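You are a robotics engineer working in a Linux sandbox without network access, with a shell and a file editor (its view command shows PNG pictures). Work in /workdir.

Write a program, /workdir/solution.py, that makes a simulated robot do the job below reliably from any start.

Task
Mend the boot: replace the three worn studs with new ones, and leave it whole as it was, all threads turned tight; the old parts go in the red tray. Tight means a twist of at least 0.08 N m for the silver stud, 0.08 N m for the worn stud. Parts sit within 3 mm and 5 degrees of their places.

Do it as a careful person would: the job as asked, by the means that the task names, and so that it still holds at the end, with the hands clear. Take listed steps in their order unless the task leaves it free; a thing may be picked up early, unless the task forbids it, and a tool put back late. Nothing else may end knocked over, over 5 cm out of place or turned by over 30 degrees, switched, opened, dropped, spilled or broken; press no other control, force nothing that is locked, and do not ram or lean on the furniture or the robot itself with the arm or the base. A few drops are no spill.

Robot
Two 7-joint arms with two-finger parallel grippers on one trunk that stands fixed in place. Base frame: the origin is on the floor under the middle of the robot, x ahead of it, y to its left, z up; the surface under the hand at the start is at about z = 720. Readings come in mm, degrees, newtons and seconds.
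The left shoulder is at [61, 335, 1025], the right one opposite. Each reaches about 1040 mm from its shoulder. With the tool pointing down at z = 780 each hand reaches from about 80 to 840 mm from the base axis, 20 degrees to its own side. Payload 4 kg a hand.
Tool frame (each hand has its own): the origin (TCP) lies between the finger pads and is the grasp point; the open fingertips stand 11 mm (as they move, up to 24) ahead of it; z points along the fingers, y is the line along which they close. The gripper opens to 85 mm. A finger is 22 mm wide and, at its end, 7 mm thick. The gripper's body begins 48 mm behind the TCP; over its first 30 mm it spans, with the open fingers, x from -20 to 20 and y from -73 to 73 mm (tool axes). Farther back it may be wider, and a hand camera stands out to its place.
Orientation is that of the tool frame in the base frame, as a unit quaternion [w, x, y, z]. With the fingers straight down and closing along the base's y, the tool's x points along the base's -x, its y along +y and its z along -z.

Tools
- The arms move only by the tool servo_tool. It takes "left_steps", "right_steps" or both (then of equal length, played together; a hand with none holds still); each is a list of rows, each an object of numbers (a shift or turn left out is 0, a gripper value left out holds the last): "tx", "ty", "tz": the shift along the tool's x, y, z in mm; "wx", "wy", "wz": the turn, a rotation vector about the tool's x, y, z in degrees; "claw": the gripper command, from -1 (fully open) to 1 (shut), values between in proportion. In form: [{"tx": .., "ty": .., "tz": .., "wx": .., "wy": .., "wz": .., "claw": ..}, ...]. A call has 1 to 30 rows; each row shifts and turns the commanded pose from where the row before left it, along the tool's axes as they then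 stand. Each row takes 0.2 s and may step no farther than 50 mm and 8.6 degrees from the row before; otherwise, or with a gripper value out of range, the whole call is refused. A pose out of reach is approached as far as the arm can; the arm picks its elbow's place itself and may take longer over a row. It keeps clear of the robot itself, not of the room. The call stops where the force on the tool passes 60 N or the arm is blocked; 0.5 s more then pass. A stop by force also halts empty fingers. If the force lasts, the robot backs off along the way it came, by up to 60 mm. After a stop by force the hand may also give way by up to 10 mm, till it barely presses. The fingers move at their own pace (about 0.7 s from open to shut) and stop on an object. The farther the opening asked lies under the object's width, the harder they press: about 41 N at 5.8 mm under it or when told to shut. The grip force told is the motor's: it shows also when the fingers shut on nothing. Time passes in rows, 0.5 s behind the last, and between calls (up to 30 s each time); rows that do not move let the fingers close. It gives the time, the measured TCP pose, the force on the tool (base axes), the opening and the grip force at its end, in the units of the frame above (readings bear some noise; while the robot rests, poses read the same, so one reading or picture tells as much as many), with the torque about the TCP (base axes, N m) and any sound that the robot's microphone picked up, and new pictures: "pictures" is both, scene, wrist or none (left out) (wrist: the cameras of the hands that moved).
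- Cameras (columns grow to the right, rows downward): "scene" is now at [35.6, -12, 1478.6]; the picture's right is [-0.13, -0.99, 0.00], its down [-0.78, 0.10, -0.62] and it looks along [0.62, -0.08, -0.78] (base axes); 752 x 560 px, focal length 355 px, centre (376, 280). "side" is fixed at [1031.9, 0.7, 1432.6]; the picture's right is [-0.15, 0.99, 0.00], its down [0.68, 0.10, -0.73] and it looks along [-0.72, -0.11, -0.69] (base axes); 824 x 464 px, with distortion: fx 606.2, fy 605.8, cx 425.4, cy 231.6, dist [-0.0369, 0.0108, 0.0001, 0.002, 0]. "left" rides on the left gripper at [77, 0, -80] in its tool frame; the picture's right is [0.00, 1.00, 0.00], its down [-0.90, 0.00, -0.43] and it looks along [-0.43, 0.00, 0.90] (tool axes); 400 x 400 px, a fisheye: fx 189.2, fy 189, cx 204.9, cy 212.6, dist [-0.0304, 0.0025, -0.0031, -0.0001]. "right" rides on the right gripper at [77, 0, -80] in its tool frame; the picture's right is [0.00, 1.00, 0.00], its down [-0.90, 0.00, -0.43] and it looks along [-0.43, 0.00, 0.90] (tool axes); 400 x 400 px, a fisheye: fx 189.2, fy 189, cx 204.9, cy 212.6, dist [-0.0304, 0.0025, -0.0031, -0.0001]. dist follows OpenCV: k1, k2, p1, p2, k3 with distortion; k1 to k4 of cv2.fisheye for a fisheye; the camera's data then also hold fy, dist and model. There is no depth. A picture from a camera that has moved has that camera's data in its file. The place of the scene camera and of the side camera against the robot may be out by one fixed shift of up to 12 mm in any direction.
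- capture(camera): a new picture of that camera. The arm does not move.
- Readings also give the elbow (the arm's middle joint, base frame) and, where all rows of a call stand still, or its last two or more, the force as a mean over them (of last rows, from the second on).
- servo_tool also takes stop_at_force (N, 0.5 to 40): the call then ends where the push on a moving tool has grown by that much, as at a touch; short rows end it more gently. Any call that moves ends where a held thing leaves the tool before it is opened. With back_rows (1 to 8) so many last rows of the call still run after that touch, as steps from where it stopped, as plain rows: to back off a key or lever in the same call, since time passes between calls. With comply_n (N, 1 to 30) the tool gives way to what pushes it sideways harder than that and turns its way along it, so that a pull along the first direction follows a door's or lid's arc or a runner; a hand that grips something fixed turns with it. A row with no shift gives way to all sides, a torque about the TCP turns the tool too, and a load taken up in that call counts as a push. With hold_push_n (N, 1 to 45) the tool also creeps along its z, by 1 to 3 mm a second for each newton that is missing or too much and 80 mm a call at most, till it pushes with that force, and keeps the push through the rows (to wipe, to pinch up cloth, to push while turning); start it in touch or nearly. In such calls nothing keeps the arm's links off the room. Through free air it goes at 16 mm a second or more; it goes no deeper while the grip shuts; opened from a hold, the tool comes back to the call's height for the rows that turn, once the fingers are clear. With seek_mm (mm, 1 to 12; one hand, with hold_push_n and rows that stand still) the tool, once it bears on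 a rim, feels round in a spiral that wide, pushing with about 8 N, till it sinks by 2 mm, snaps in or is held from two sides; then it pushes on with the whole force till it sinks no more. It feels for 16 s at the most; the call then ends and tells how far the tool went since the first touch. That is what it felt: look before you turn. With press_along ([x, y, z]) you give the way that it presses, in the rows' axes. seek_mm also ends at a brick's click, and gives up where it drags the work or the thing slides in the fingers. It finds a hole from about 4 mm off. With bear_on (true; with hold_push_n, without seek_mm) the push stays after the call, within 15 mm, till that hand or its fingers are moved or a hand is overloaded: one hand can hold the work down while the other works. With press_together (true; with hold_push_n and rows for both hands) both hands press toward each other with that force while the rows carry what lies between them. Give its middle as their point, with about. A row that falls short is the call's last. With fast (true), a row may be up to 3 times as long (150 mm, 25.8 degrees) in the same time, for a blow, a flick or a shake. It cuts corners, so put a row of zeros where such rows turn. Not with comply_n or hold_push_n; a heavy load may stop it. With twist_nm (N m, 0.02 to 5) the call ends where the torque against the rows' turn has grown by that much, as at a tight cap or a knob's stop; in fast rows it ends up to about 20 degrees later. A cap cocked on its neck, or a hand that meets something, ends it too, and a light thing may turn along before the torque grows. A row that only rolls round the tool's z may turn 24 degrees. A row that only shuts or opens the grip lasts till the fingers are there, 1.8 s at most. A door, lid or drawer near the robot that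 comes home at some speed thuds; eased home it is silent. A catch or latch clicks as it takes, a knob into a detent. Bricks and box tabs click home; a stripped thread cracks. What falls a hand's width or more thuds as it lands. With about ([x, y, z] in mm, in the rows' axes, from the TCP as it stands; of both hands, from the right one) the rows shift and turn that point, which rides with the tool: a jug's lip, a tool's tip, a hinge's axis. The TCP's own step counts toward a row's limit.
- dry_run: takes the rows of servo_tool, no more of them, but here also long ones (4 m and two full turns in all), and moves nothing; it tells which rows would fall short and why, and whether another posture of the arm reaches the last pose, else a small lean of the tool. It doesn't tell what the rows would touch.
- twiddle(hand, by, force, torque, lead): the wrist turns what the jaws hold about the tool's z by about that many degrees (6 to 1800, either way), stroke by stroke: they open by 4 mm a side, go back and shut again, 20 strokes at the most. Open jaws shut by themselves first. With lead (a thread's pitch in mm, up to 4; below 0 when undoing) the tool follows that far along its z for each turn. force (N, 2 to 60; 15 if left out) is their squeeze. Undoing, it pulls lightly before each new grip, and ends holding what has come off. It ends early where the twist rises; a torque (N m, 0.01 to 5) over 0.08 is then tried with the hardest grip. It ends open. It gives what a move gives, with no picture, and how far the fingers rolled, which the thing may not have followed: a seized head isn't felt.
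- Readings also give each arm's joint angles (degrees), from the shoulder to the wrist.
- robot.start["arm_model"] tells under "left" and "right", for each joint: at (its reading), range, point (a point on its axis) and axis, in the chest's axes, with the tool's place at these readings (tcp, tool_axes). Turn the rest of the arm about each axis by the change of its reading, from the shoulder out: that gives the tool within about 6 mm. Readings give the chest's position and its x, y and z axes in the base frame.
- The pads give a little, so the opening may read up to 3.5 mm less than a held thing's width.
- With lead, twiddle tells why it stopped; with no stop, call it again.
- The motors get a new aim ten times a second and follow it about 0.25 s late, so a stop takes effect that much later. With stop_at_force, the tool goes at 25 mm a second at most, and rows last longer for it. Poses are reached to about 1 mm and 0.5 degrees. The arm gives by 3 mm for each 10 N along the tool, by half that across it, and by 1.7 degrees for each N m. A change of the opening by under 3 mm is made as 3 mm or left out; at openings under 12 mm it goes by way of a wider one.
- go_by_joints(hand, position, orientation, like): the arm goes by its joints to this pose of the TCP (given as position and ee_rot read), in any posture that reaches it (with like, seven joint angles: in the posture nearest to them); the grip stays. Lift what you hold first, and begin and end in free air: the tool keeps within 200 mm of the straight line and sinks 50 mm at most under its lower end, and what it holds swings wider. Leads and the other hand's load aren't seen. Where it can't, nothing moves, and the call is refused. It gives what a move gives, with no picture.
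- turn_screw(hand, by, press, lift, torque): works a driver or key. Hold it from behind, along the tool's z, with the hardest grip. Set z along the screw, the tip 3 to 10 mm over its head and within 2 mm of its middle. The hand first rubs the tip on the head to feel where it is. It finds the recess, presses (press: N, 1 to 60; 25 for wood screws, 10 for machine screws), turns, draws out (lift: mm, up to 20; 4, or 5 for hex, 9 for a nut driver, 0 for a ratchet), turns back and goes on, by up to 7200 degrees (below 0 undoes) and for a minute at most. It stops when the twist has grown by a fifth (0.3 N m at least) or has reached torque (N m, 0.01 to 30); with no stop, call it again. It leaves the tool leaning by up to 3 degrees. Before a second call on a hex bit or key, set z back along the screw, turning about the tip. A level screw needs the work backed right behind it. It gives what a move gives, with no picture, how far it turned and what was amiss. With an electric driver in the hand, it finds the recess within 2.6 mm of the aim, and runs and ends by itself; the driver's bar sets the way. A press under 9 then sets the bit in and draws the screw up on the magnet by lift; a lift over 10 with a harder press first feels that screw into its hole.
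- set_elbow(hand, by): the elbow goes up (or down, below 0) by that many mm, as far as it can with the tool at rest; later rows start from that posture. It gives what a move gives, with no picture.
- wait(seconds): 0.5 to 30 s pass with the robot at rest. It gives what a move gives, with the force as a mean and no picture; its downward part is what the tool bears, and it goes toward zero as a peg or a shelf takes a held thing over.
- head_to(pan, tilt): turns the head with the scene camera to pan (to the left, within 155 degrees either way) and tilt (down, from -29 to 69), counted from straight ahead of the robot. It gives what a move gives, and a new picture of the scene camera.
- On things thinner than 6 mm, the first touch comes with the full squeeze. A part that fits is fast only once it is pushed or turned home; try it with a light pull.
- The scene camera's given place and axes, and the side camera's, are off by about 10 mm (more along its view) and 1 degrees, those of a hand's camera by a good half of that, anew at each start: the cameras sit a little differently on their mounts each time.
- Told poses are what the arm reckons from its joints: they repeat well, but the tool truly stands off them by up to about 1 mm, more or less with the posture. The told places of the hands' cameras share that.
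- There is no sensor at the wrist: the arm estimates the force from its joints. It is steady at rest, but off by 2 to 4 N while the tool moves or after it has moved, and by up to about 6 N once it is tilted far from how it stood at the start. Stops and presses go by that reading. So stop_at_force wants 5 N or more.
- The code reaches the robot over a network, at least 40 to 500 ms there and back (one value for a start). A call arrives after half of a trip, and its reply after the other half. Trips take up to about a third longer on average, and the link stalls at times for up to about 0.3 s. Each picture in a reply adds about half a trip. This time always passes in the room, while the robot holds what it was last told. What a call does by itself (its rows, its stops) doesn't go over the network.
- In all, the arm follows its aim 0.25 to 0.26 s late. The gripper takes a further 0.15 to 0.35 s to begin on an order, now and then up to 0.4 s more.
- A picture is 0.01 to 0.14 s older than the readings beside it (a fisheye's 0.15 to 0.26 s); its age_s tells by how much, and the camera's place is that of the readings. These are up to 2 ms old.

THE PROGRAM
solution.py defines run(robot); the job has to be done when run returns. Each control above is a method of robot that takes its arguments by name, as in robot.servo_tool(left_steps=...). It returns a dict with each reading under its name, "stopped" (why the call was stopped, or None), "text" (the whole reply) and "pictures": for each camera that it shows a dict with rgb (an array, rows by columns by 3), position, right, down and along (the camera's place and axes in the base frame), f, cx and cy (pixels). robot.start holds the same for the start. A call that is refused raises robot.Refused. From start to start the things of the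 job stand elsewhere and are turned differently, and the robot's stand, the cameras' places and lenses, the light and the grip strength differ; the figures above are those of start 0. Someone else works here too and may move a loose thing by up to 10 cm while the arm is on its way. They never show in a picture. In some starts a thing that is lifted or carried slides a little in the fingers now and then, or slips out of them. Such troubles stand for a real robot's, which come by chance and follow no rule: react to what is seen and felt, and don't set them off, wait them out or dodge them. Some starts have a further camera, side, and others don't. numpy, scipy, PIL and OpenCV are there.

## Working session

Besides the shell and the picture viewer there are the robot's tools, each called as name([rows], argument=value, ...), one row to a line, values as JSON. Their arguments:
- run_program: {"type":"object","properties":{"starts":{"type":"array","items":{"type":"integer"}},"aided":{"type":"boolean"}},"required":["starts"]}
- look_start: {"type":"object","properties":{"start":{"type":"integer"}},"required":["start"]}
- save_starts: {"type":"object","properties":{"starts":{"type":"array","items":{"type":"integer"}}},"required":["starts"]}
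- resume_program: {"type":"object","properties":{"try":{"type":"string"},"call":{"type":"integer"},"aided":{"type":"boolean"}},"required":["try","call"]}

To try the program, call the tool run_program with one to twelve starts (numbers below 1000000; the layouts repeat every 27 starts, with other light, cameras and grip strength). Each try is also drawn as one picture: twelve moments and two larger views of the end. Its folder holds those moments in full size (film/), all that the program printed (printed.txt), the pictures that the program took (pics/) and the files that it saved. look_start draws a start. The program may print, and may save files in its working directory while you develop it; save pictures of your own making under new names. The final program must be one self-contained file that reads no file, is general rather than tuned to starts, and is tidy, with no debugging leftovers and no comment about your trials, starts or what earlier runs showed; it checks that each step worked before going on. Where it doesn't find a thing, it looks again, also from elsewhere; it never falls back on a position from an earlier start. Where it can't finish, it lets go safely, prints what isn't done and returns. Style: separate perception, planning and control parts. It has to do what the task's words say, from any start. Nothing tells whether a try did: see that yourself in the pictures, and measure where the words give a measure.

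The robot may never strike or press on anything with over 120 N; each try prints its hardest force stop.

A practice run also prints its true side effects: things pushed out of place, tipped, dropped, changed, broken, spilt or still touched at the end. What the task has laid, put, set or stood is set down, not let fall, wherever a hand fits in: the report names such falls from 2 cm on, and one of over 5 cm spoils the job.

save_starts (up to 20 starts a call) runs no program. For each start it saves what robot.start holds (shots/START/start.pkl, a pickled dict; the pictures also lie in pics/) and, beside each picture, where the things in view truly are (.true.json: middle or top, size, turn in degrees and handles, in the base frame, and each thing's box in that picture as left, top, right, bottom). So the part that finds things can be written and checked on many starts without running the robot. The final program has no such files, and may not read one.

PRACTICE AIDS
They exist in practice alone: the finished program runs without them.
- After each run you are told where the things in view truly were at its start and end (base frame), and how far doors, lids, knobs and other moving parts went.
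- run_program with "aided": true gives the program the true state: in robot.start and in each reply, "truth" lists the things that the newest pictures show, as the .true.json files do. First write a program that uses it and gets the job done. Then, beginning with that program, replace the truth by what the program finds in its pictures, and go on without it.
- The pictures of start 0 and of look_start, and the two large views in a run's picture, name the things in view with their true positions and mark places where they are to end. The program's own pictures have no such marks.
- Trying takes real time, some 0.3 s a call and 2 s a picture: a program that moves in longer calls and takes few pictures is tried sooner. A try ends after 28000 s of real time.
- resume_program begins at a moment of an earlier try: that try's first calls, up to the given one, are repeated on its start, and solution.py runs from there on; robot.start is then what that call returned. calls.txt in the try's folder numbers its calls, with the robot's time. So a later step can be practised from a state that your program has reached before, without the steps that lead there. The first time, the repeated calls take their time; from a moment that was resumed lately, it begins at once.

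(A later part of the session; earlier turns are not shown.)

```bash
        """Looks over the whole board and notes where the boot, the block, the tray and the new studs are."""
        arm = self.arm
        views = [over or self.look_from(self.overview(), None if arm.holding else FULLY_OPEN)]
        views += [self.look_from(pose) for pose in survey_poses(arm.linkage, self.bench)]
        if arm.mount is None:
            views = self.measure_camera(views, feel_height=True)
        score, boot = search_boot(views[0], self.bench.boot.p[2])
        if score < 0.55:
            raise Trouble('the boot is not to be seen')
        self.place_bench(boot)
        bench = self.bench
        bench.block = fit_block(views, bench.block, arm.mount)[0]
        bench.tray = find_tray(views, bench) or bench.tray
        self.candidates = [stud for stud in find_studs(views, bench, 'new') if not self.is_rejected(stud)]
        bench.loose = [stud for stud in self.candidates[:WORN_STUDS + 1] if stud.score > SURE]
        return views

    def is_rejected(self, stud):
        return sum(apart(stud.middle, place) < 12 for place in self.rejected) >= 2

    def examine(self, kind, place, rolls=(-100, 0, 100)):
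        """The stud at a place, seen from near by; None if there is none."""
        bench = self.bench
        views = self.look_round(place, rolls)
        if inside(bench.block(box(0, 0, *BLOCK[2:])), place) > 0:
            bench.block = fit_block(views, bench.block, self.arm.mount)[0]
        stud = StudFit(views, kind, place, bench).search(9)
        hole = min(bench.block(HOLES), key=lambda hole: apart(hole, stud.middle))
        if apart(hole, stud.middle) < 9:
            sunk = StudFit(views, kind, hole + 6 * UP, bench, sunk=True).search(1.5)
            if apart(hole, sunk.middle) < 2.5 and sunk.score > stud.score - 0.1:
                stud = Stud.at(kind, Pose(hole, sunk.pose.R), sunk.score)
        bench.loose = [other for other in bench.loose if apart(other.middle, place) > 15]
        if stud.score < SURE:
            self.rejected.append(place)
            return None
        bench.loose.append(stud)
        return stud

    def still_there(self, stud):
        """The stud as the hand sees it from where it hovers."""
        now = StudFit([self.arm.look()], stud.kind, stud.middle, self.bench).follow(stud)
        if now.score < 0.55 * stud.score or apart(now.middle, stud.middle) > 3.5:
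            raise Trouble('the stud is no longer where it was')
        return now

    # ---- loose studs

    def gripped(self, stud):
        """Notes how a stud sits in the fingers that have just shut on it."""
        held = self.arm.pose.inverse() * stud.pose
        self.in_hand = stud.kind, held.shifted((0, -held(SHAPES[stud.kind].middle)[1], 0))
        self.bench.loose = [other for other in self.bench.loose if apart(other.middle, stud.middle) > 12]

    def pick(self, stud):
        arm, ground = self.arm, self.bench.height_at(stud.middle)
        pose, opening = plan_pick(arm.linkage, Room(self.bench, stud.middle), stud, ground)
        self.go(arm.linkage.column(pose, pose.p[2] + 30)[-1], opening, stud.middle)
        self.still_there(stud)
        descend(arm, pose)
        take(arm)
        self.gripped(stud)

    def lay_on_block(self):
        """Lays the held stud on the block; returns its place there."""
        arm, (kind, held) = self.arm, self.in_hand
        raiser = min(self.arms, key=lambda arm: self.strain(arm, [self.bench.block.p]))
        pose = plan_laying(arm.linkage, raiser.linkage, Room(self.bench), self.bench, held, kind)
        self.go(pose.shifted(25 * UP))
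        touch_down(arm, pose, early=9)
        check_held(arm)
        place = (arm.pose * held)(SHAPES[kind].middle)
        let_go(arm, RAISE_OPENING)
        return place

    def raise_stud(self, stud):
        """Takes a stud that lies flat on the block and stands it in a hole; returns its place there."""
        arm, bench, ground = self.arm, self.bench, self.bench.block.p[2]
        self.go(raising_grasp(stud.pose, ground).shifted(25 * UP), RAISE_OPENING, stud.middle)
        stud = self.still_there(stud)
        pose = raising_grasp(stud.pose, ground)
        arm.settle(pose.shifted(22 * UP))
        rise = touch_down(arm, pose, early=4) + 0.8
        if abs(rise) > 3:
            raise Trouble('the fingers met something on the way down')
        arm.move([pose.shifted(rise * UP), None])
        arm.settle(pose.shifted(rise * UP))
        take(arm)
        lying = resting(stud.kind, stud.middle, azimuth(-arm.pose.z), 90, ground + rise)
        self.gripped(Stud.at(stud.kind, lying))
        arm.rise(arm.pose.p[2] + 30)
        pose, hole = plan_standing(arm.linkage, Room(bench), bench, self.in_hand[1], azimuth(arm.pose.z))
        self.go(pose.shifted(20 * UP))
        stand_in_hole(arm, pose)
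        return hole + 6 * UP

    def stand_new_stud(self):
        """Sees to it that a new stud stands in the block."""
        place = self.standing
        for _ in range(8):
            if place is None:
                if not self.candidates:
                    raise Trouble('no new stud is to be seen')
                place = self.candidates.pop(0).middle
            self.use(self.best_arm(place, self.bench.block.p))
            on_block = self.bench.height_at(place) == self.bench.block.p[2]
            stud = self.examine('new', place, (-55, 55) if on_block else (-100, 0, 100))
            self.standing = None
            if stud is None:
                raise Trouble('the new stud is not where it was seen')
            ground = self.bench.block.p[2]
            if stud.tilt < 10 and apart(self.bench.block(HOLES), stud.middle).min() < 0.5:
                self.standing = stud.middle
                return stud
            room = Room(self.bench, stud.middle)
            raisers = [arm for arm in sorted(self.arms, key=lambda arm: self.strain(arm, [place]))
                       if on_block and abs(stud.tilt - 90) < 10 and raising_cost(arm.linkage, room, stud.pose, ground) < 4]
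            if raisers:
                self.use(raisers[0])
                place = self.raise_stud(stud)
            else:
                self.pick(stud)
                place = self.lay_on_block()
        raise Trouble('the new stud will not stand in the block')

    def put_in_tray(self):
        arm, bench = self.arm, self.bench
        if bench.tray is None:
            raise Trouble('the red tray is not to be seen')
        view, = self.look_round(bench.tray.p + TRAY_RIM * UP, (0,), nearest=85, aheads=(85, 110))
        tray = find_tray([view], bench)
        taken = tray and tray_contents(view, tray)
        if taken is None:
            raise Trouble('the tray is no longer where it was')
        bench.tray = tray
        bench.loose = [stud for stud in bench.loose if not bench.in_tray(stud.middle)] + [Stud('worn', at) for at in taken]
        pose = plan_drop(arm.linkage, Room(bench), tray, self.in_hand[1], taken)
        self.go(arm.linkage.column(pose, pose.p[2] + 40)[-1])
        if tray_contents(arm.look(), tray) is None:
            raise Trouble('the tray is no longer where it was')
        arm.move([pose.shifted(30 * UP), None])
        touch_down(arm, pose, early=9)
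        if tray_contents(arm.look(), tray) is None:
            raise Trouble('the tray is no longer where it was')
        let_go(arm, 26)
        self.strays -= 1

    # ---- the sockets

    def socket(self, index):
        return self.bench.boot(SOCKETS[index])

    def turning_at(self, index):
        foot = self.socket(index)
        return plan_turning(self.arm.linkage, Room(self.bench, foot), foot)

    def note_socket(self, index, place):
        self.bench.boot = self.bench.boot.shifted(at_height(place - self.socket(index), 0))
        return self.socket(index)

    def reach_stud(self, index, kind, way):
        """Brings the open fingers round the stud in a socket; returns how to turn it, its foot and the facing."""
        arm, turning = self.arm, self.turning_at(index)
        place = self.socket(index) + 5 * UP
        stud = StudFit(self.look_round(place, (-60, 60), nearest=55), kind, place, self.bench, sunk=True).search()
        if stud.score < SURE:
            raise Trouble(f'the {kind} stud is not in its socket')
        foot = self.note_socket(index, stud.pose.p)
        facing = turning.first(stud.heading + 90, way)
        pose = turning.grip(foot, facing)
        self.go(arm.linkage.column(pose, pose.p[2] + 30)[-1], turning.OPENING, foot)
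        descend(arm, pose)
        return turning, foot, facing

    def remove_worn(self, index):
        arm = self.arm
        turning, foot, facing = self.reach_stud(index, 'worn', 1)
        unscrew(arm, turning, foot, facing)
        self.sockets[index] = 'empty'
        self.strays += 1
        self.in_hand = 'worn', turning.grip(foot, 0).inverse() * Pose.flat(*foot + (PIN_LENGTH - 0.5) * UP, 90)
        self.put_in_tray()

    def fit_new(self, index, stud):
        arm, turning, grip_height = self.arm, self.turning_at(index), 1.5
        hole = stud.pose.p
        options = [(abs(wrap(facing - turning.high)) / 400, turning.grip(hole, facing, grip_height), 30)
                   for facing in stud.heading + np.arange(30, 360, 60)]
        best = cheapest(arm.linkage, Room(self.bench, hole), options, hole[2], 15)
        if best is None:
            raise Trouble('there is no room to grip the stud in the block')
        pose = best[1]
        self.go(pose.shifted(30 * UP), 30, hole)
        descend(arm, pose)
        take(arm, most=FLATS + 1)
        self.gripped(stud)
        self.standing = None
        foot = self.socket(index)
        self.go(arm.linkage.column(turning.grip(foot, turning.high), foot[2] + 65)[-1])
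        self.go(turning.grip(foot, turning.high, grip_height + PIN_LENGTH + 12), without=foot)
        facing = start_thread(arm, turning, foot, grip_height)
        self.sockets[index] = 'started'
        self.finish(index, turning, foot, facing)

    def finish(self, index, turning, foot, facing):
        tighten(self.arm, turning, foot, facing)
        self.arm.rise(self.arm.pose.p[2] + 35)
        self.sockets[index] = 'done'

    def locate_socket(self, index):
        place = empty_socket(self.look_round(self.socket(index), (-60, 60), nearest=55), self.socket(index))
        if place is None:
            raise Trouble('the socket is not empty')
        self.note_socket(index, place)

    def change_stud(self, index):
        if self.sockets[index] == 'worn':
            if self.standing is None:
                self.stand_new_stud()
            self.use(self.best_arm(self.socket(index) + 10 * UP, self.bench.block.p, self.bench.tray.p))
            self.remove_worn(index)
        if self.sockets[index] == 'empty':
            if self.standing is None:
                self.stand_new_stud()
            self.use(self.best_arm(self.socket(index) + 10 * UP, self.bench.block.p))
            self.locate_socket(index)
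            self.fit_new(index, self.stand_new_stud())

    def work(self):
        views = self.survey(self.find_bench())
        brown = brownness(views[:7], self.bench.boot)
        worn = np.argsort(brown)[-WORN_STUDS:]
        self.sockets = {int(index): 'worn' for index in sorted(worn, key=lambda index: self.strain(self.arm, [self.socket(index)]))}
        for index in self.sockets:
            self.change_stud(index)
        for arm in self.arms:
            self.park(arm)


def run(robot):
    Job(robot).work()
E
cat > dev/hook_trace.py <<'E'
def _traced(owner, name, show=None):
    f = getattr(owner, name) if owner else globals()[name]
    def g(*a, **k):
        if owner is Job and name not in ('go', 'look_from', 'look_round'): note('>>', name, *[x for x in a[1:] if isinstance(x, (int, str))]); SPY.tag = name
        elif owner is None and not show: note(' >', name)
        try: r = f(*a, **k)
        except Trouble as t: note('!!', name, t); raise
        if show: note('  =', name, show(r, *a))
        return r
    if owner: setattr(owner, name, g)
    else: globals()[name] = g
def _st(s, *a): return s and f'{s.kind} {s.middle.round(1)} h{wrap(s.heading):.0f} t{s.tilt:.0f} s{s.score:.2f}'
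def _po(p): return f'{p.p.round(1)} f{swing_and_facing(p.R)[1]:.0f} lean{angle_between(p.z, -UP):.0f}'
for n in [n for n in vars(Job) if callable(getattr(Job, n)) and n not in ('__init__', 'go', 'look_from', 'look_round', 'strain', 'best_arm', 'socket', 'is_rejected', 'overview', 'place_bench', 'note_socket', 'gripped', 'turning_at', 'use', 'park', 'first_looks')]: _traced(Job, n)
for n in ('stand_in_hole', 'unscrew', 'start_thread', 'descend'): _traced(None, n)
_traced(None, 'tighten', lambda r, *a: r); _traced(None, 'seated', lambda r, *a: r); _traced(None, 'touch_down', lambda r, *a: round(r, 1))
_traced(StudFit, 'follow', _st); _traced(None, 'plan_turning', lambda r, *a: r)
_f = Job.examine
def _ex(s, *a, **k):
    r = _f(s, *a, **k); note('  = examine', _st(r)); return r
Job.examine = _ex
_s = StudFit.search
def _se(s, *a, **k):
    r = _s(s, *a, **k)
    if a != (4.5,): note('  = search', 'sunk' * s.sunk, _st(r))
    return r
StudFit.search = _se
_traced(None, 'find_studs', lambda r, *a: [_st(s) for s in r]); _traced(None, 'plan_pick', lambda r, *a: (_po(r[0]), r[1])); _traced(None, 'plan_laying', lambda r, *a: _po(r))
_traced(None, 'plan_drop', lambda r, *a: _po(r)); _traced(None, 'plan_standing', lambda r, *a: _po(r[0])); _traced(None, 'find_tray', lambda r, *a: r and (r.p.round(1), round(r.yaw)))
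_traced(None, 'tray_contents', lambda r, *a: r and np.round(r).tolist()); _traced(None, 'empty_socket', lambda r, v, p: r is not None and (r.round(1), (r - p).round(1)))
_traced(None, 'fit_block', lambda r, *a: (r[0].p.round(1), round(r[0].yaw, 1), r[1].round(1))); _traced(None, 'search_boot', lambda r, *a: (round(r[0], 2), r[1] and r[1].p.round(1)))
_traced(None, 'brownness', lambda r, *a: r.round(2))
_run = run
def run(robot):
    global SPY
    SPY = Spy(robot)
    try: _run(SPY)
    except Exception: t = traceback.format_exc(); note(t); print(t[-500:])
    finally: SPY.save()
E
./build.sh dev/hook_log.py dev/hook_trace.py; python -c "import solution"; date
```

```text
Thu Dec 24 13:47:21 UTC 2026
```

run_program(starts=[0,3,7], aided=true)

```text
start 0: the program ran to its end; ended at 90 s after 36 calls; force stops 0; side effects: none; picture: runs/015_start0/film.png
truly, at the start (base frame, mm): silver stud middle [590.0, -254.0, 737.0], turned 157.0 degrees; silver stud middle [686.0, 93.0, 858.0], turned -90.0 degrees; silver stud middle [634.0, -50.0, 858.0], turned -90.0 degrees; silver stud middle [575.0, -180.0, 737.0], turned 28.0 degrees; silver stud middle [482.0, -22.0, 737.0], turned 119.0 degrees; silver stud middle [693.0, -107.0, 858.0], turned -90.0 degrees; worn stud middle [644.0, 93.0, 856.0], turned -90.0 degrees; worn stud middle [693.0, -50.0, 856.0], turned -90.0 degrees; worn stud middle [641.0, -107.0, 856.0], turned -90.0 degrees; stud tray top [528.0, 79.0, 733.0], turned -21.0 degrees; red tray middle [528.0, 79.0, 740.0], turned -21.0 degrees; blue football boot middle [665.0, -15.0, 790.0], turned -90.0 degrees; stud changing board middle [615.0, -15.0, 730.0], turned -90.0 degrees; new rubber outsole middle [620.0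, 320.0, 731.0], turned -180.0 degrees
truly, at the end (base frame, mm): silver stud middle [590.0, -254.0, 737.0], turned 157.0 degrees; silver stud middle [686.0, 93.0, 858.0], turned -90.0 degrees; silver stud middle [634.0, -50.0, 858.0], turned -90.0 degrees; silver stud middle [641.0, -192.0, 738.0], turned -33.0 degrees; silver stud middle [482.0, -22.0, 737.0], turned 119.0 degrees; silver stud middle [693.0, -107.0, 858.0], turned -90.0 degrees; worn stud middle [644.0, 93.0, 856.0], turned -90.0 degrees; worn stud middle [693.0, -50.0, 856.0], turned -90.0 degrees; worn stud middle [641.0, -107.0, 856.0], turned -90.0 degrees; stud tray top [528.0, 79.0, 733.0], turned -21.0 degrees; stud changing board middle [615.0, -15.0, 730.0], turned -90.0 degrees; blue football boot middle [665.0, -15.0, 790.0], turned -90.0 degrees; lasted black shoe middle [515.0, 590.0, 786.0], turned -90.0 degrees; red tray middle [528.0, 79.0, 740.0], turned -21.0 degrees; soling cradle middle [515.0, 590.0, 754.0], turned -90.0 degrees; new rubber outsole middle [620.0, 320.0, 731.0], turned -180.0 degrees
ork
    self.change_stud(index)
    ~~~~~~~~~~~~~~~~^^^^^^^
  File "solution.py", line 1792, in g
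    try: r = f(*a, **k)
             ~^^^^^^^^^
  File "solution.py", line 1739, in change_stud
    self.stand_new_stud()
    ~~~~~~~~~~~~~~~~~~~^^
  File "solution.py", line 1792, in g
    try: r = f(*a, **k)
             ~^^^^^^^^^
  File "solution.py", line 1630, in stand_new_stud
    raise Trouble('the new stud is not where it was seen')
<run_path>.Trouble: the new stud is not where it was seen

start 3: the program ran to its end; ended at 432 s after 162 calls; force stops 0; side effects: none; picture: runs/015_start3/film.png
truly, at the start (base frame, mm): silver stud middle [454.0, -349.0, 728.0], turned 174.0 degrees; silver stud middle [564.0, -543.0, 858.0], turned 90.0 degrees; silver stud middle [616.0, -400.0, 858.0], turned 90.0 degrees; silver stud middle [644.0, -186.0, 737.0], turned 161.0 degrees; silver stud middle [706.0, -372.0, 737.0], turned 71.0 degrees; silver stud middle [557.0, -343.0, 858.0], turned 90.0 degrees; worn stud middle [606.0, -543.0, 856.0], turned 90.0 degrees; worn stud middle [557.0, -400.0, 856.0], turned 90.0 degrees; worn stud middle [609.0, -343.0, 856.0], turned 90.0 degrees; stud tray top [728.0, -461.0, 733.0], turned 36.0 degrees; blue football boot middle [585.0, -435.0, 790.0], turned 90.0 degrees; new rubber outsole middle [630.0, -770.0, 731.0], turned 0.0 degrees; order sheet middle [330.0, -840.0, 720.0], its own corners [[231.0, -777.0, 720.0], [220.0, -881.0, 720.0], [429.0, -903.0, 720.0], [440.0, -799.0, 721.0]], 100% lying open; stud changing board middle [635.0, -435.0, 730.0], turned 90.0 degrees
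truly, at the end (base frame, mm): silver stud middle [454.0, -349.0, 728.0], turned 174.0 degrees; silver stud middle [563.0, -544.0, 858.0], turned 90.0 degrees; silver stud middle [615.0, -400.0, 858.0], turned 90.0 degrees; silver stud middle [751.0, -310.0, 749.0], turned 60.0 degrees; silver stud middle [556.0, -401.0, 858.0], turned 77.0 degrees; silver stud middle [555.0, -344.0, 858.0], turned 90.0 degrees; worn stud middle [605.0, -543.0, 856.0], turned 90.0 degrees; worn stud middle [750.0, -443.0, 742.0], turned -54.0 degrees; worn stud middle [607.0, -343.0, 856.0], turned 90.0 degrees; stud tray top [728.0, -461.0, 733.0], turned 36.0 degrees; stud changing board middle [635.0, -435.0, 730.0], turned 90.0 degrees; red tray middle [728.0, -461.0, 740.0], turned 36.0 degrees; blue football boot middle [584.0, -436.0, 790.0], turned 90.0 degrees
.py", line 1792, in g
    try: r = f(*a, **k)
             ~^^^^^^^^^
  File "solution.py", line 1589, in lay_on_block
    self.go(pose.shifted(25 * UP))
    ~~~~~~~^^^^^^^^^^^^^^^^^^^^^^^
  File "solution.py", line 1435, in go
    self.arm.travel(Room(self.bench, without), pose, gap)
    ~~~~~~~~~~~~~~~^^^^^^^^^^^^^^^^^^^^^^^^^^^^^^^^^^^^^^
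  File "solution.py", line 1212, in travel
    raise Trouble('the stud slipped out of the fingers')
<run_path>.Trouble: the stud slipped out of the fingers

start 7: the program ran to its end; ended at 85 s after 36 calls; force stops 0; side effects: none; picture: runs/015_start7/film.png
truly, at the start (base frame, mm): silver stud middle [737.0, -336.0, 737.0], turned 177.0 degrees; silver stud middle [736.0, -7.0, 858.0], turned -90.0 degrees; silver stud middle [684.0, -150.0, 858.0], turned -90.0 degrees; silver stud middle [648.0, -386.0, 728.0], turned 178.0 degrees; silver stud middle [485.0, -248.0, 730.0], turned 176.0 degrees; silver stud middle [743.0, -207.0, 858.0], turned -90.0 degrees; worn stud middle [694.0, -7.0, 856.0], turned -90.0 degrees; worn stud middle [743.0, -150.0, 856.0], turned -90.0 degrees; worn stud middle [691.0, -207.0, 856.0], turned -90.0 degrees; stud tray top [565.0, 55.0, 733.0], turned -90.0 degrees
truly, at the end (base frame, mm): silver stud middle [662.0, -312.0, 738.0], turned 155.0 degrees; silver stud middle [736.0, -7.0, 858.0], turned -90.0 degrees; silver stud middle [684.0, -150.0, 858.0], turned -90.0 degrees; silver stud middle [648.0, -386.0, 728.0], turned 178.0 degrees; silver stud middle [485.0, -248.0, 730.0], turned 176.0 degrees; silver stud middle [743.0, -207.0, 858.0], turned -90.0 degrees; worn stud middle [694.0, -7.0, 856.0], turned -90.0 degrees; worn stud middle [743.0, -150.0, 856.0], turned -90.0 degrees; worn stud middle [691.0, -207.0, 856.0], turned -90.0 degrees; stud tray top [565.0, 55.0, 733.0], turned -90.0 degrees; blue football boot middle [715.0, -115.0, 790.0], turned -90.0 degrees; stud changing board middle [665.0, -115.0, 730.0], turned -90.0 degrees; lasted black shoe middle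 [565.0, 490.0, 786.0], turned -90.0 degrees; soling cradle middle [565.0, 490.0, 754.0], turned -90.0 degrees; red tray middle [565.0, 55.0, 740.0], turned -90.0 degrees; brown leather quarter middle [710.0, 703.0, 721.0], turned 90.0 degrees
ork
    self.change_stud(index)
    ~~~~~~~~~~~~~~~~^^^^^^^
  File "solution.py", line 1792, in g
    try: r = f(*a, **k)
             ~^^^^^^^^^
  File "solution.py", line 1739, in change_stud
    self.stand_new_stud()
    ~~~~~~~~~~~~~~~~~~~^^
  File "solution.py", line 1792, in g
    try: r = f(*a, **k)
             ~^^^^^^^^^
  File "solution.py", line 1630, in stand_new_stud
    raise Trouble('the new stud is not where it was seen')
<run_path>.Trouble: the new stud is not where it was seen
```

```bash
cd /workdir && ls && wc -l src/*.py && cat build.sh && cat src/00_head.py src/10_geometry.py
```

```text
build.sh
dev
m1.png
m2.png
pics
runs
shots
solution.py
src
start0
summ.py
   57 src/00_head.py
  123 src/10_geometry.py
   92 src/20_view.py
  131 src/22_boot.py
  193 src/24_stud.py
  119 src/26_search.py
  194 src/30_room.py
  194 src/34_plans.py
  122 src/40_arm.py
  142 src/44_skills.py
  374 src/50_job.py
 1741 total
#!/bin/bash
# build.sh [hook files...]: joins src/*.py into lib.py, and lib.py plus hooks into solution.py
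cd /workdir
python - "$@" <<'P'
import glob,sys
s='\n\n\n'.join(open(f).read().strip('\n') for f in sorted(glob.glob('src/*.py')))+'\n'
open('dev/lib.py','w').write(s)
if sys.argv[1:]!=['lib']:
    open('solution.py','w').write(s+''.join('\n\n'+open(f).read() for f in sys.argv[1:]))
P
"""Mend the boot: change its three worn studs for new ones.

The new studs lie about on their sides. Each is laid on the drilled block, taken from there with a leaning
hand and stood in one of the block's holes, where it can be gripped from above and screwed into the boot.

Parts of this file: measures, geometry, perception, planning, control, and the job itself.
Lengths are in mm, angles in degrees, forces in N; places are in the robot's base frame unless said otherwise.
"""
import itertools
import math
from dataclasses import dataclass, field

import cv2
import numpy as np
from scipy import ndimage
from scipy.optimize import least_squares, minimize
from scipy.spatial.transform import Rotation

# ======================================================================================================
# Measures of the things and of the robot
# ======================================================================================================

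TABLE_ABOUT = 720.0                       # the true height is measured on the block
BOARD_TOP, PLATE_TOP, BLOCK_TOP, SOLE_TOP = 9.0, 17.0, 21.0, 132.0      # above the table

# In the boot's frame: x runs from heel to toe, z is up.
SOLE_WIDTHS = np.array([                  # x, least y, greatest y
    (-144, -9, 7), (-135, -23, 21), (-115, -33, 31), (-90, -35, 33), (-60, -34.5, 29.5), (-20, -36, 24),
    (0, -39, 27), (30, -47, 39), (50, -49.5, 45.5), (80, -46, 46), (100, -39.5, 43), (120, -29, 33),
    (143, -12, 16)])
SOLE = np.vstack([SOLE_WIDTHS[:, [0, 1]], SOLE_WIDTHS[::-1, [0, 2]]])
SOCKETS = np.array([(92, -24.5), (92, 27.5), (35, -31.5), (35, 27.5), (-108, -21), (-108, 21)])
STRIPE = (-37.0, -4.0, 42.7, 8.0)         # boxes: middle x, middle y, half length, half width
PLATE = (0.0, 0.0, 121.0, 52.0)
BOARD = (0.0, -50.5, 260.0, 165.0)
BLOCK = (150.0, -150.5, 75.0, 45.0)
HOLES = np.array([(x, y, 0.0) for y in (-25, 25) for x in (-50, 0, 50)])    # in the block's frame

TRAY_HALF = (60.0, 45.0)
TRAY_RIM, TRAY_FLOOR, TRAY_WALL = 22.0, 4.0, 4.0

# A stud's frame: the origin is under the middle of its hexagon, z runs to its tip, x across two flats.
FLATS, CORNERS, HEX_HEIGHT = 17.0, 19.6, 9.0
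PIN_LENGTH, PIN_RADIUS = 5.0, 2.2
CONE = {'new': (8.0, 7.0, 5.0), 'worn': (4.0, 7.3, 6.3)}      # length, radius at the hexagon, at the tip
THREAD_TURN = 1660.0                      # from the thread's mouth to the seat
WORN_STUDS = 3

UPPER_ARM, FOREARM, WRIST_TO_TCP = 420.8, 314.4, 309.5
REACH = 724.0                             # from shoulder to wrist, short of a straight arm
FINGERTIP, PAD_HALF = 24.0, 11.0
FULLY_OPEN = 85.0
CAMERA = (77.0, 0.0, -80.0)               # in tool axes


class Trouble(Exception):
    """A step did not work out."""
# ======================================================================================================
# Geometry
# ======================================================================================================

UP = np.array([0.0, 0.0, 1.0])


def length(vectors):
    return np.linalg.norm(vectors, axis=-1)


def unit(vectors):
    return vectors / (length(vectors)[..., None] + 1e-12)


def spin(vector):
    """The rotation matrix of a rotation vector."""
    return cv2.Rodrigues(np.radians(np.asarray(vector, float)))[0]


def spin_vector(matrix):
    return Rotation.from_matrix(matrix).as_rotvec(degrees=True)


def level(angle):
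    """The level unit vector with this azimuth."""
    return np.array([math.cos(math.radians(angle)), math.sin(math.radians(angle)), 0.0])


def azimuth(vector):
    return math.degrees(math.atan2(vector[1], vector[0]))


def angle_between(a, b):
    return math.degrees(math.acos(np.clip(unit(a) @ unit(b), -1, 1)))


def wrap(angle, period=360):
    return (angle + period / 2) % period - period / 2


def apart(a, b):
    """Distance seen from above."""
    return length(np.asarray(a)[..., :2] - np.asarray(b)[..., :2])


def at_height(points, z):
    points = np.asarray(points, float)[..., :2]
    return np.concatenate([points, np.full(points.shape[:-1] + (1,), float(z))], axis=-1)


def box(x, y, half_x, half_y):
    return np.array([(x - half_x, y - half_y), (x + half_x, y - half_y),
                     (x + half_x, y + half_y), (x - half_x, y + half_y)])


def ring(radius, count=12, start=0.0):
    return radius * np.array([level(start + 360 * i / count)[:2] for i in range(count)])


def grid(xs, ys):
    return np.stack(np.meshgrid(xs, ys), axis=-1).astype(float)


class Pose:
    """A frame: its origin p and its axes, the columns of R."""

    def __init__(self, p, R):
        self.p, self.R = np.array(p, float), np.array(R, float)

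    @classmethod
    def flat(cls, x, y, z, yaw):
        return cls((x, y, z), spin(yaw * UP))

    @property
    def yaw(self):
        return azimuth(self.R[:, 0])

    @property
    def z(self):
        return self.R[:, 2]

    def __call__(self, points):
        """From this frame into the base frame; points with two coordinates lie in its xy plane."""
        points = np.asarray(points, float)
        return self.p + points @ self.R[:, :points.shape[-1]].T

    def __mul__(self, other):
        return Pose(self(other.p), self.R @ other.R)

    def local(self, points):
        return (points - self.p) @ self.R

    def inverse(self):
        return Pose(-self.p @ self.R, self.R.T)

    def shifted(self, by):
        return Pose(self.p + by, self.R)

    def turned(self, vector, about=None):
        about = self.p if about is None else about
        turn = spin(vector)
        return Pose(about + turn @ (self.p - about), turn @ self.R)

    def step_to(self, other):
        """The shift and the turn that lead to another pose, along this one's axes."""
        return self.local(other.p), spin_vector(self.R.T @ other.R)


def pointing(facing, lean=0.0, side_lean=0.0):
    """Axes of a tool that points down with its camera toward `facing`; a lean above 0 lifts the camera."""
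    return spin(facing * UP) @ np.diag([1.0, -1.0, -1.0]) @ spin([0, lean, 0]) @ spin([side_lean, 0, 0])


def tool_with(point, at, R):
    """The tool pose with axes R that has `point` at the tool coordinates `at`."""
    return Pose(point - R @ np.asarray(at, float), R)


def swing_and_facing(R):
    """Splits tool axes into a swing away from straight down and the facing before that swing."""
    swing = unit(np.cross(-UP, R[:, 2])) * angle_between(-UP, R[:, 2])
    return swing, azimuth(spin(-swing) @ R[:, 0])
```

```bash
cd /workdir && cat src/40_arm.py src/44_skills.py
```

```text
# ======================================================================================================
# Control: moving one arm
# ======================================================================================================

SHUT = 0


class Arm:
    """One arm: its latest readings, the pose it was last told, and its basic moves."""

    def __init__(self, robot, side):
        self.robot, self.side = robot, side
        self.mirror = np.array([1, 1, 1, 1, 1, 1, 1] if side == 'right' else [-1, 1, -1, 1, -1, 1, -1])
        start = robot.start
        shoulder = np.array(start['arm_model'][side]['point'][1]) @ np.array(start['chest axes'])
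        self.linkage = Linkage(shoulder + start['chest position'])
        self.mount, self.parked, self.closed = None, False, False
        self.read(start)
        self.aim = self.pose

    def read(self, reply):
        w, x, y, z = reply[self.side + '_ee_rot']
        self.pose = Pose(reply[self.side + '_position'], Rotation.from_quat([x, y, z, w]).as_matrix())
        self.gap = reply[self.side + '_finger_gap']
        self.force = np.array(reply[self.side + '_ft_force'])
        self.joints = reply[self.side + '_joint angles'] * self.mirror

    @property
    def holding(self):
        return self.closed and self.gap > 12

    def rows_to(self, pose):
        """The rows that take the commanded pose to this one."""
        shift, turn = self.aim.step_to(pose)
        rolling = length(turn[:2]) < 0.02 and length(shift[:2]) < 0.02
        if rolling:
            shift[:2] = turn[:2] = 0
        count = max(1, math.ceil(length(shift) / 48), math.ceil(length(turn) / (12.05 if rolling else 8.5)))
        rows = []
        for i in range(count):
            step = shift @ spin(turn * i / count) / count
            rows.append(dict(zip(('tx', 'ty', 'tz', 'wx', 'wy', 'wz'), map(float, [*step, *turn / count]))))
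        self.aim = self.aim * Pose(shift, spin(turn))
        return rows

    def play(self, steps, **options):
        """Goes through steps: a pose to go to, a number for an opening, or None to rest for a row.

        Returns why the arm was stopped, or None.
        """
        rows = []
        for step in steps:
            if isinstance(step, Pose):
                rows += self.rows_to(step)
            elif step is None:
                rows.append({})
            else:
                rows.append({'claw': float(1 - 2 * step / FULLY_OPEN)})
                self.closed = step == SHUT
        self.parked = False
        for first in range(0, len(rows), 30):
            reply = self.robot.servo_tool(**{self.side + '_steps': rows[first:first + 30]}, **options)
            self.read(reply)
            if reply['stopped']:
                self.aim = self.pose
                return reply['stopped']
        return None

    def move(self, steps, **options):
        """Plays steps that end in free air, where the measured pose corrects the commanded one."""
        stopped = self.play(steps, **options)
        shift, turn = self.pose.step_to(self.aim)
        self.aim = self.pose * Pose(shift * min(0.6, 0.7 / (length(shift) + 1e-9)),
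                                    spin(turn * min(0.6, 0.3 / (length(turn) + 1e-9))))
        return stopped

    def settle(self, pose, within=0.5):
        for _ in range(3):
            shift, turn = self.pose.step_to(pose)
            if length(shift) < within and length(turn) < 0.6:
                break
            self.move([pose, None])

    def travel(self, room, goal, gap=None):
        """Goes to a pose in free air, round the obstacles; with `gap`, the fingers first take that opening."""
        legs = self.linkage.route(room, self.aim, goal, max(self.gap, gap or 0))
        steps = [step for leg in legs for step in (*leg, None)]
        if gap is not None and abs(gap - self.gap) > 2:
            steps.insert(len(legs[0]) if len(legs) > 1 else 0, gap)
        carrying = self.holding and gap is None
        stopped = self.move(steps + [None])
        if carrying and not self.holding:
            raise Trouble('the stud slipped out of the fingers')
        shift, turn = self.pose.step_to(goal)
        if length(shift) > 8 or length(turn) > 4:
            raise Trouble(f'the {self.side} hand did not get where it was sent ({stopped})')

    def swing_to(self, goal):
        """Goes by the joints to a pose well above everything, and takes the elbow-up posture there."""
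        x, y, z, w = map(float, Rotation.from_matrix(goal.R).as_quat())
        like = self.linkage.joints(goal) * self.mirror
        try:
            self.read(self.robot.go_by_joints(hand=self.side, position=goal.p.tolist(), orientation=[w, x, y, z], like=like.tolist()))
        except self.robot.Refused:
            self.move(self.linkage.glide(self.aim, goal) + [None])
        self.aim = self.pose

    def rise(self, z):
        self.move(self.linkage.column(self.aim, z)[1:] + [None])

    def line(self, goal, step):
        """Poses along the straight line from the commanded pose, at most `step` apart."""
        count = max(1, math.ceil(length(goal.p - self.aim.p) / step))
        return [Pose(self.aim.p + (goal.p - self.aim.p) * (i + 1) / count, goal.R) for i in range(count)]

    def feel(self, goal, force=6.0, step=1.0):
        """Goes slowly toward a pose and tells whether it touched something on the way."""
        return self.play(self.line(goal, step), stop_at_force=force) is not None

    def look(self):
        picture = self.robot.capture(camera=self.side)['pictures'][self.side]
        return View(picture, self.mount, self.pose, self.gap)
# ======================================================================================================
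# Control: what the fingers do
# ======================================================================================================

def descend(arm, pose):
    """Lowers the open hand to a pose that should be free."""
    arm.play(arm.line(pose.shifted(4 * UP), 4), stop_at_force=14)
    if arm.pose.p[2] > pose.p[2] + 7:
        raise Trouble('the fingers met something on the way down')
    arm.move([pose.shifted(3 * UP), None])
    arm.settle(pose.shifted(3 * UP))
    arm.move([pose, None])


def take(arm, least=14.0, most=24.0):
    arm.play([SHUT])
    if not least < arm.gap < most:
        raise Trouble(f'the fingers shut to {arm.gap:.0f} mm, which is not a stud')


def touch_down(arm, pose, early=7.0, late=6.0):
    """Lowers the hand till it touches, which should be at about this pose; returns how much higher it was."""
    start = pose.shifted(early * UP)
    if arm.aim.p[2] > start.p[2] + 3 and arm.play(arm.line(start, 4), stop_at_force=12):
        raise Trouble('the hand touched something too early')
    if not arm.feel(pose.shifted(-late * UP)):
        raise Trouble('the hand found nothing to touch')
    return arm.pose.p[2] - pose.p[2]


def let_go(arm, opening):
    arm.move([opening, *arm.linkage.column(arm.aim, arm.aim.p[2] + 35)[1:], None])


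def check_held(arm):
    if not arm.holding:
        raise Trouble('the stud slipped out of the fingers')


def stand_in_hole(arm, pose):
    """Feels the pin of a held stud into the hole at whose mouth it is at `pose`, and lets the stud go."""
    ahead = level(swing_and_facing(pose.R)[1])
    aside = np.cross(UP, ahead)

    def probe(offset):
        goal = pose.shifted(offset[0] * ahead + offset[1] * aside)
        arm.move([arm.aim.shifted(max(goal.p[2] + 4 - arm.aim.p[2], 0) * UP), goal.shifted(4 * UP), None])
        arm.settle(goal.shifted(4 * UP))
        check_held(arm)
        return touch_down(arm, goal, early=4, late=9)

    flat = probe((7, 0))
    for offset in ((0, 0), *ring(1.6, 6)[[0, 3, 1, 4, 2, 5]], *ring(3.0, 10)[[0, 5, 1, 6, 9, 4]]):
        if probe(offset) < flat - 1.5:
            let_go(arm, RAISE_OPENING)
            return
    raise Trouble('the pin did not find the hole')


def regrip(arm, turning, foot, facing, start):
    """Opens at one facing and swings back to another."""
    arm.move([arm.pose, turning.OPENING, turning.grip(foot, facing), *turning.arc(foot, facing, start), None])


def unscrew(arm, turning, foot, facing):
    """Undoes the stud that the open fingers stand round, and ends holding it just above its socket."""
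    pull = 5.0
    turned = 0
    while turned < 2 * THREAD_TURN:
        level_z = turning.grip(foot, facing).p[2]
        arm.play([SHUT, turning.grip(foot, facing, 2 + pull), *turning.arc(foot, facing, turning.high, 2 + pull), None])
        check_held(arm)
        turned += turning.high - facing
        if arm.pose.p[2] - level_z > 0.6 * pull and not arm.feel(arm.aim.shifted(10 * UP), force=9, step=2):
            check_held(arm)
            return
        facing = turning.first(turning.high, 1)
        regrip(arm, turning, foot, turning.high, facing)
    raise Trouble('the worn stud does not come off')


def start_thread(arm, turning, foot, grip_height):
    """Sets the held stud on the socket and turns it till it holds against a pull. Returns the last facing."""
    ahead = level(turning.high)
    for shift in (0, 0, 2.5, -2.5, 5, -5):
        place = foot + shift * ahead
        contact = turning.grip(place, turning.high, grip_height + PIN_LENGTH)
        arm.settle(contact.shifted(4 * UP))
        check_held(arm)
        height = grip_height + PIN_LENGTH + touch_down(arm, contact, early=4)
        arm.play([turning.grip(place, turning.high, height - 3), *turning.arc(place, turning.high, turning.low, height - 4)])
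        pressed = arm.pose.p[2]
        arm.play([turning.grip(place, turning.low, height + 5), None, None])
        check_held(arm)
        if arm.pose.p[2] - pressed < 2.7:
            return turning.low
        arm.move([turning.grip(place, turning.low, height + 8), *turning.arc(place, turning.low, turning.high, height + 8)])
    raise Trouble('the thread does not catch')


def seated(arm, turning, foot, facing):
    """Turns on in small steps. A tight stud stays behind and wedges the shut fingers apart.

    Returns whether it did so, and the facing reached.
    """
    start = min(turning.high, (turning.low + turning.high) / 2 + 45)
    start -= (start - facing) % 60 if turning.high - turning.low > 120 else 0
    regrip(arm, turning, foot, facing, start)
    take(arm)
    gaps = [arm.gap]
    for facing in np.arange(start - 5, max(start - 90, turning.low - 15), -5):
        arm.play([turning.grip(foot, facing), None])
        gaps.append(arm.gap)
        if arm.gap > min(gaps) + 0.9:
            return True, facing
        if len(gaps) > 6 and np.ptp(gaps[-6:]) < 0.3:
            break
    return False, facing


def tighten(arm, turning, foot, facing):
    """Turns the started stud in, stroke by stroke, till it is tight. Returns how far it turned."""
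    turned = 0
    while turned < 2 * THREAD_TURN:
        start = turning.first(facing, -1)
        regrip(arm, turning, foot, facing, start)
        take(arm)
        flats, facing = min(arm.gap, FLATS + 0.3), start
        for end in (turning.low + 16, turning.low):
            stopped = arm.play(turning.arc(foot, facing, end) + [None], twist_nm=0.3)
            check_held(arm)
            facing = end if not stopped else end + (swing_and_facing(arm.pose.R)[1] - end + 5) % 360 - 5
            if stopped or arm.gap > flats + 0.6:
                turned += start - facing
                tight, facing = seated(arm, turning, foot, facing)
                if tight:
                    arm.move([turning.OPENING])
                    return turned
                break
        else:
            turned += start - facing
    raise Trouble('the new stud does not get tight')
```

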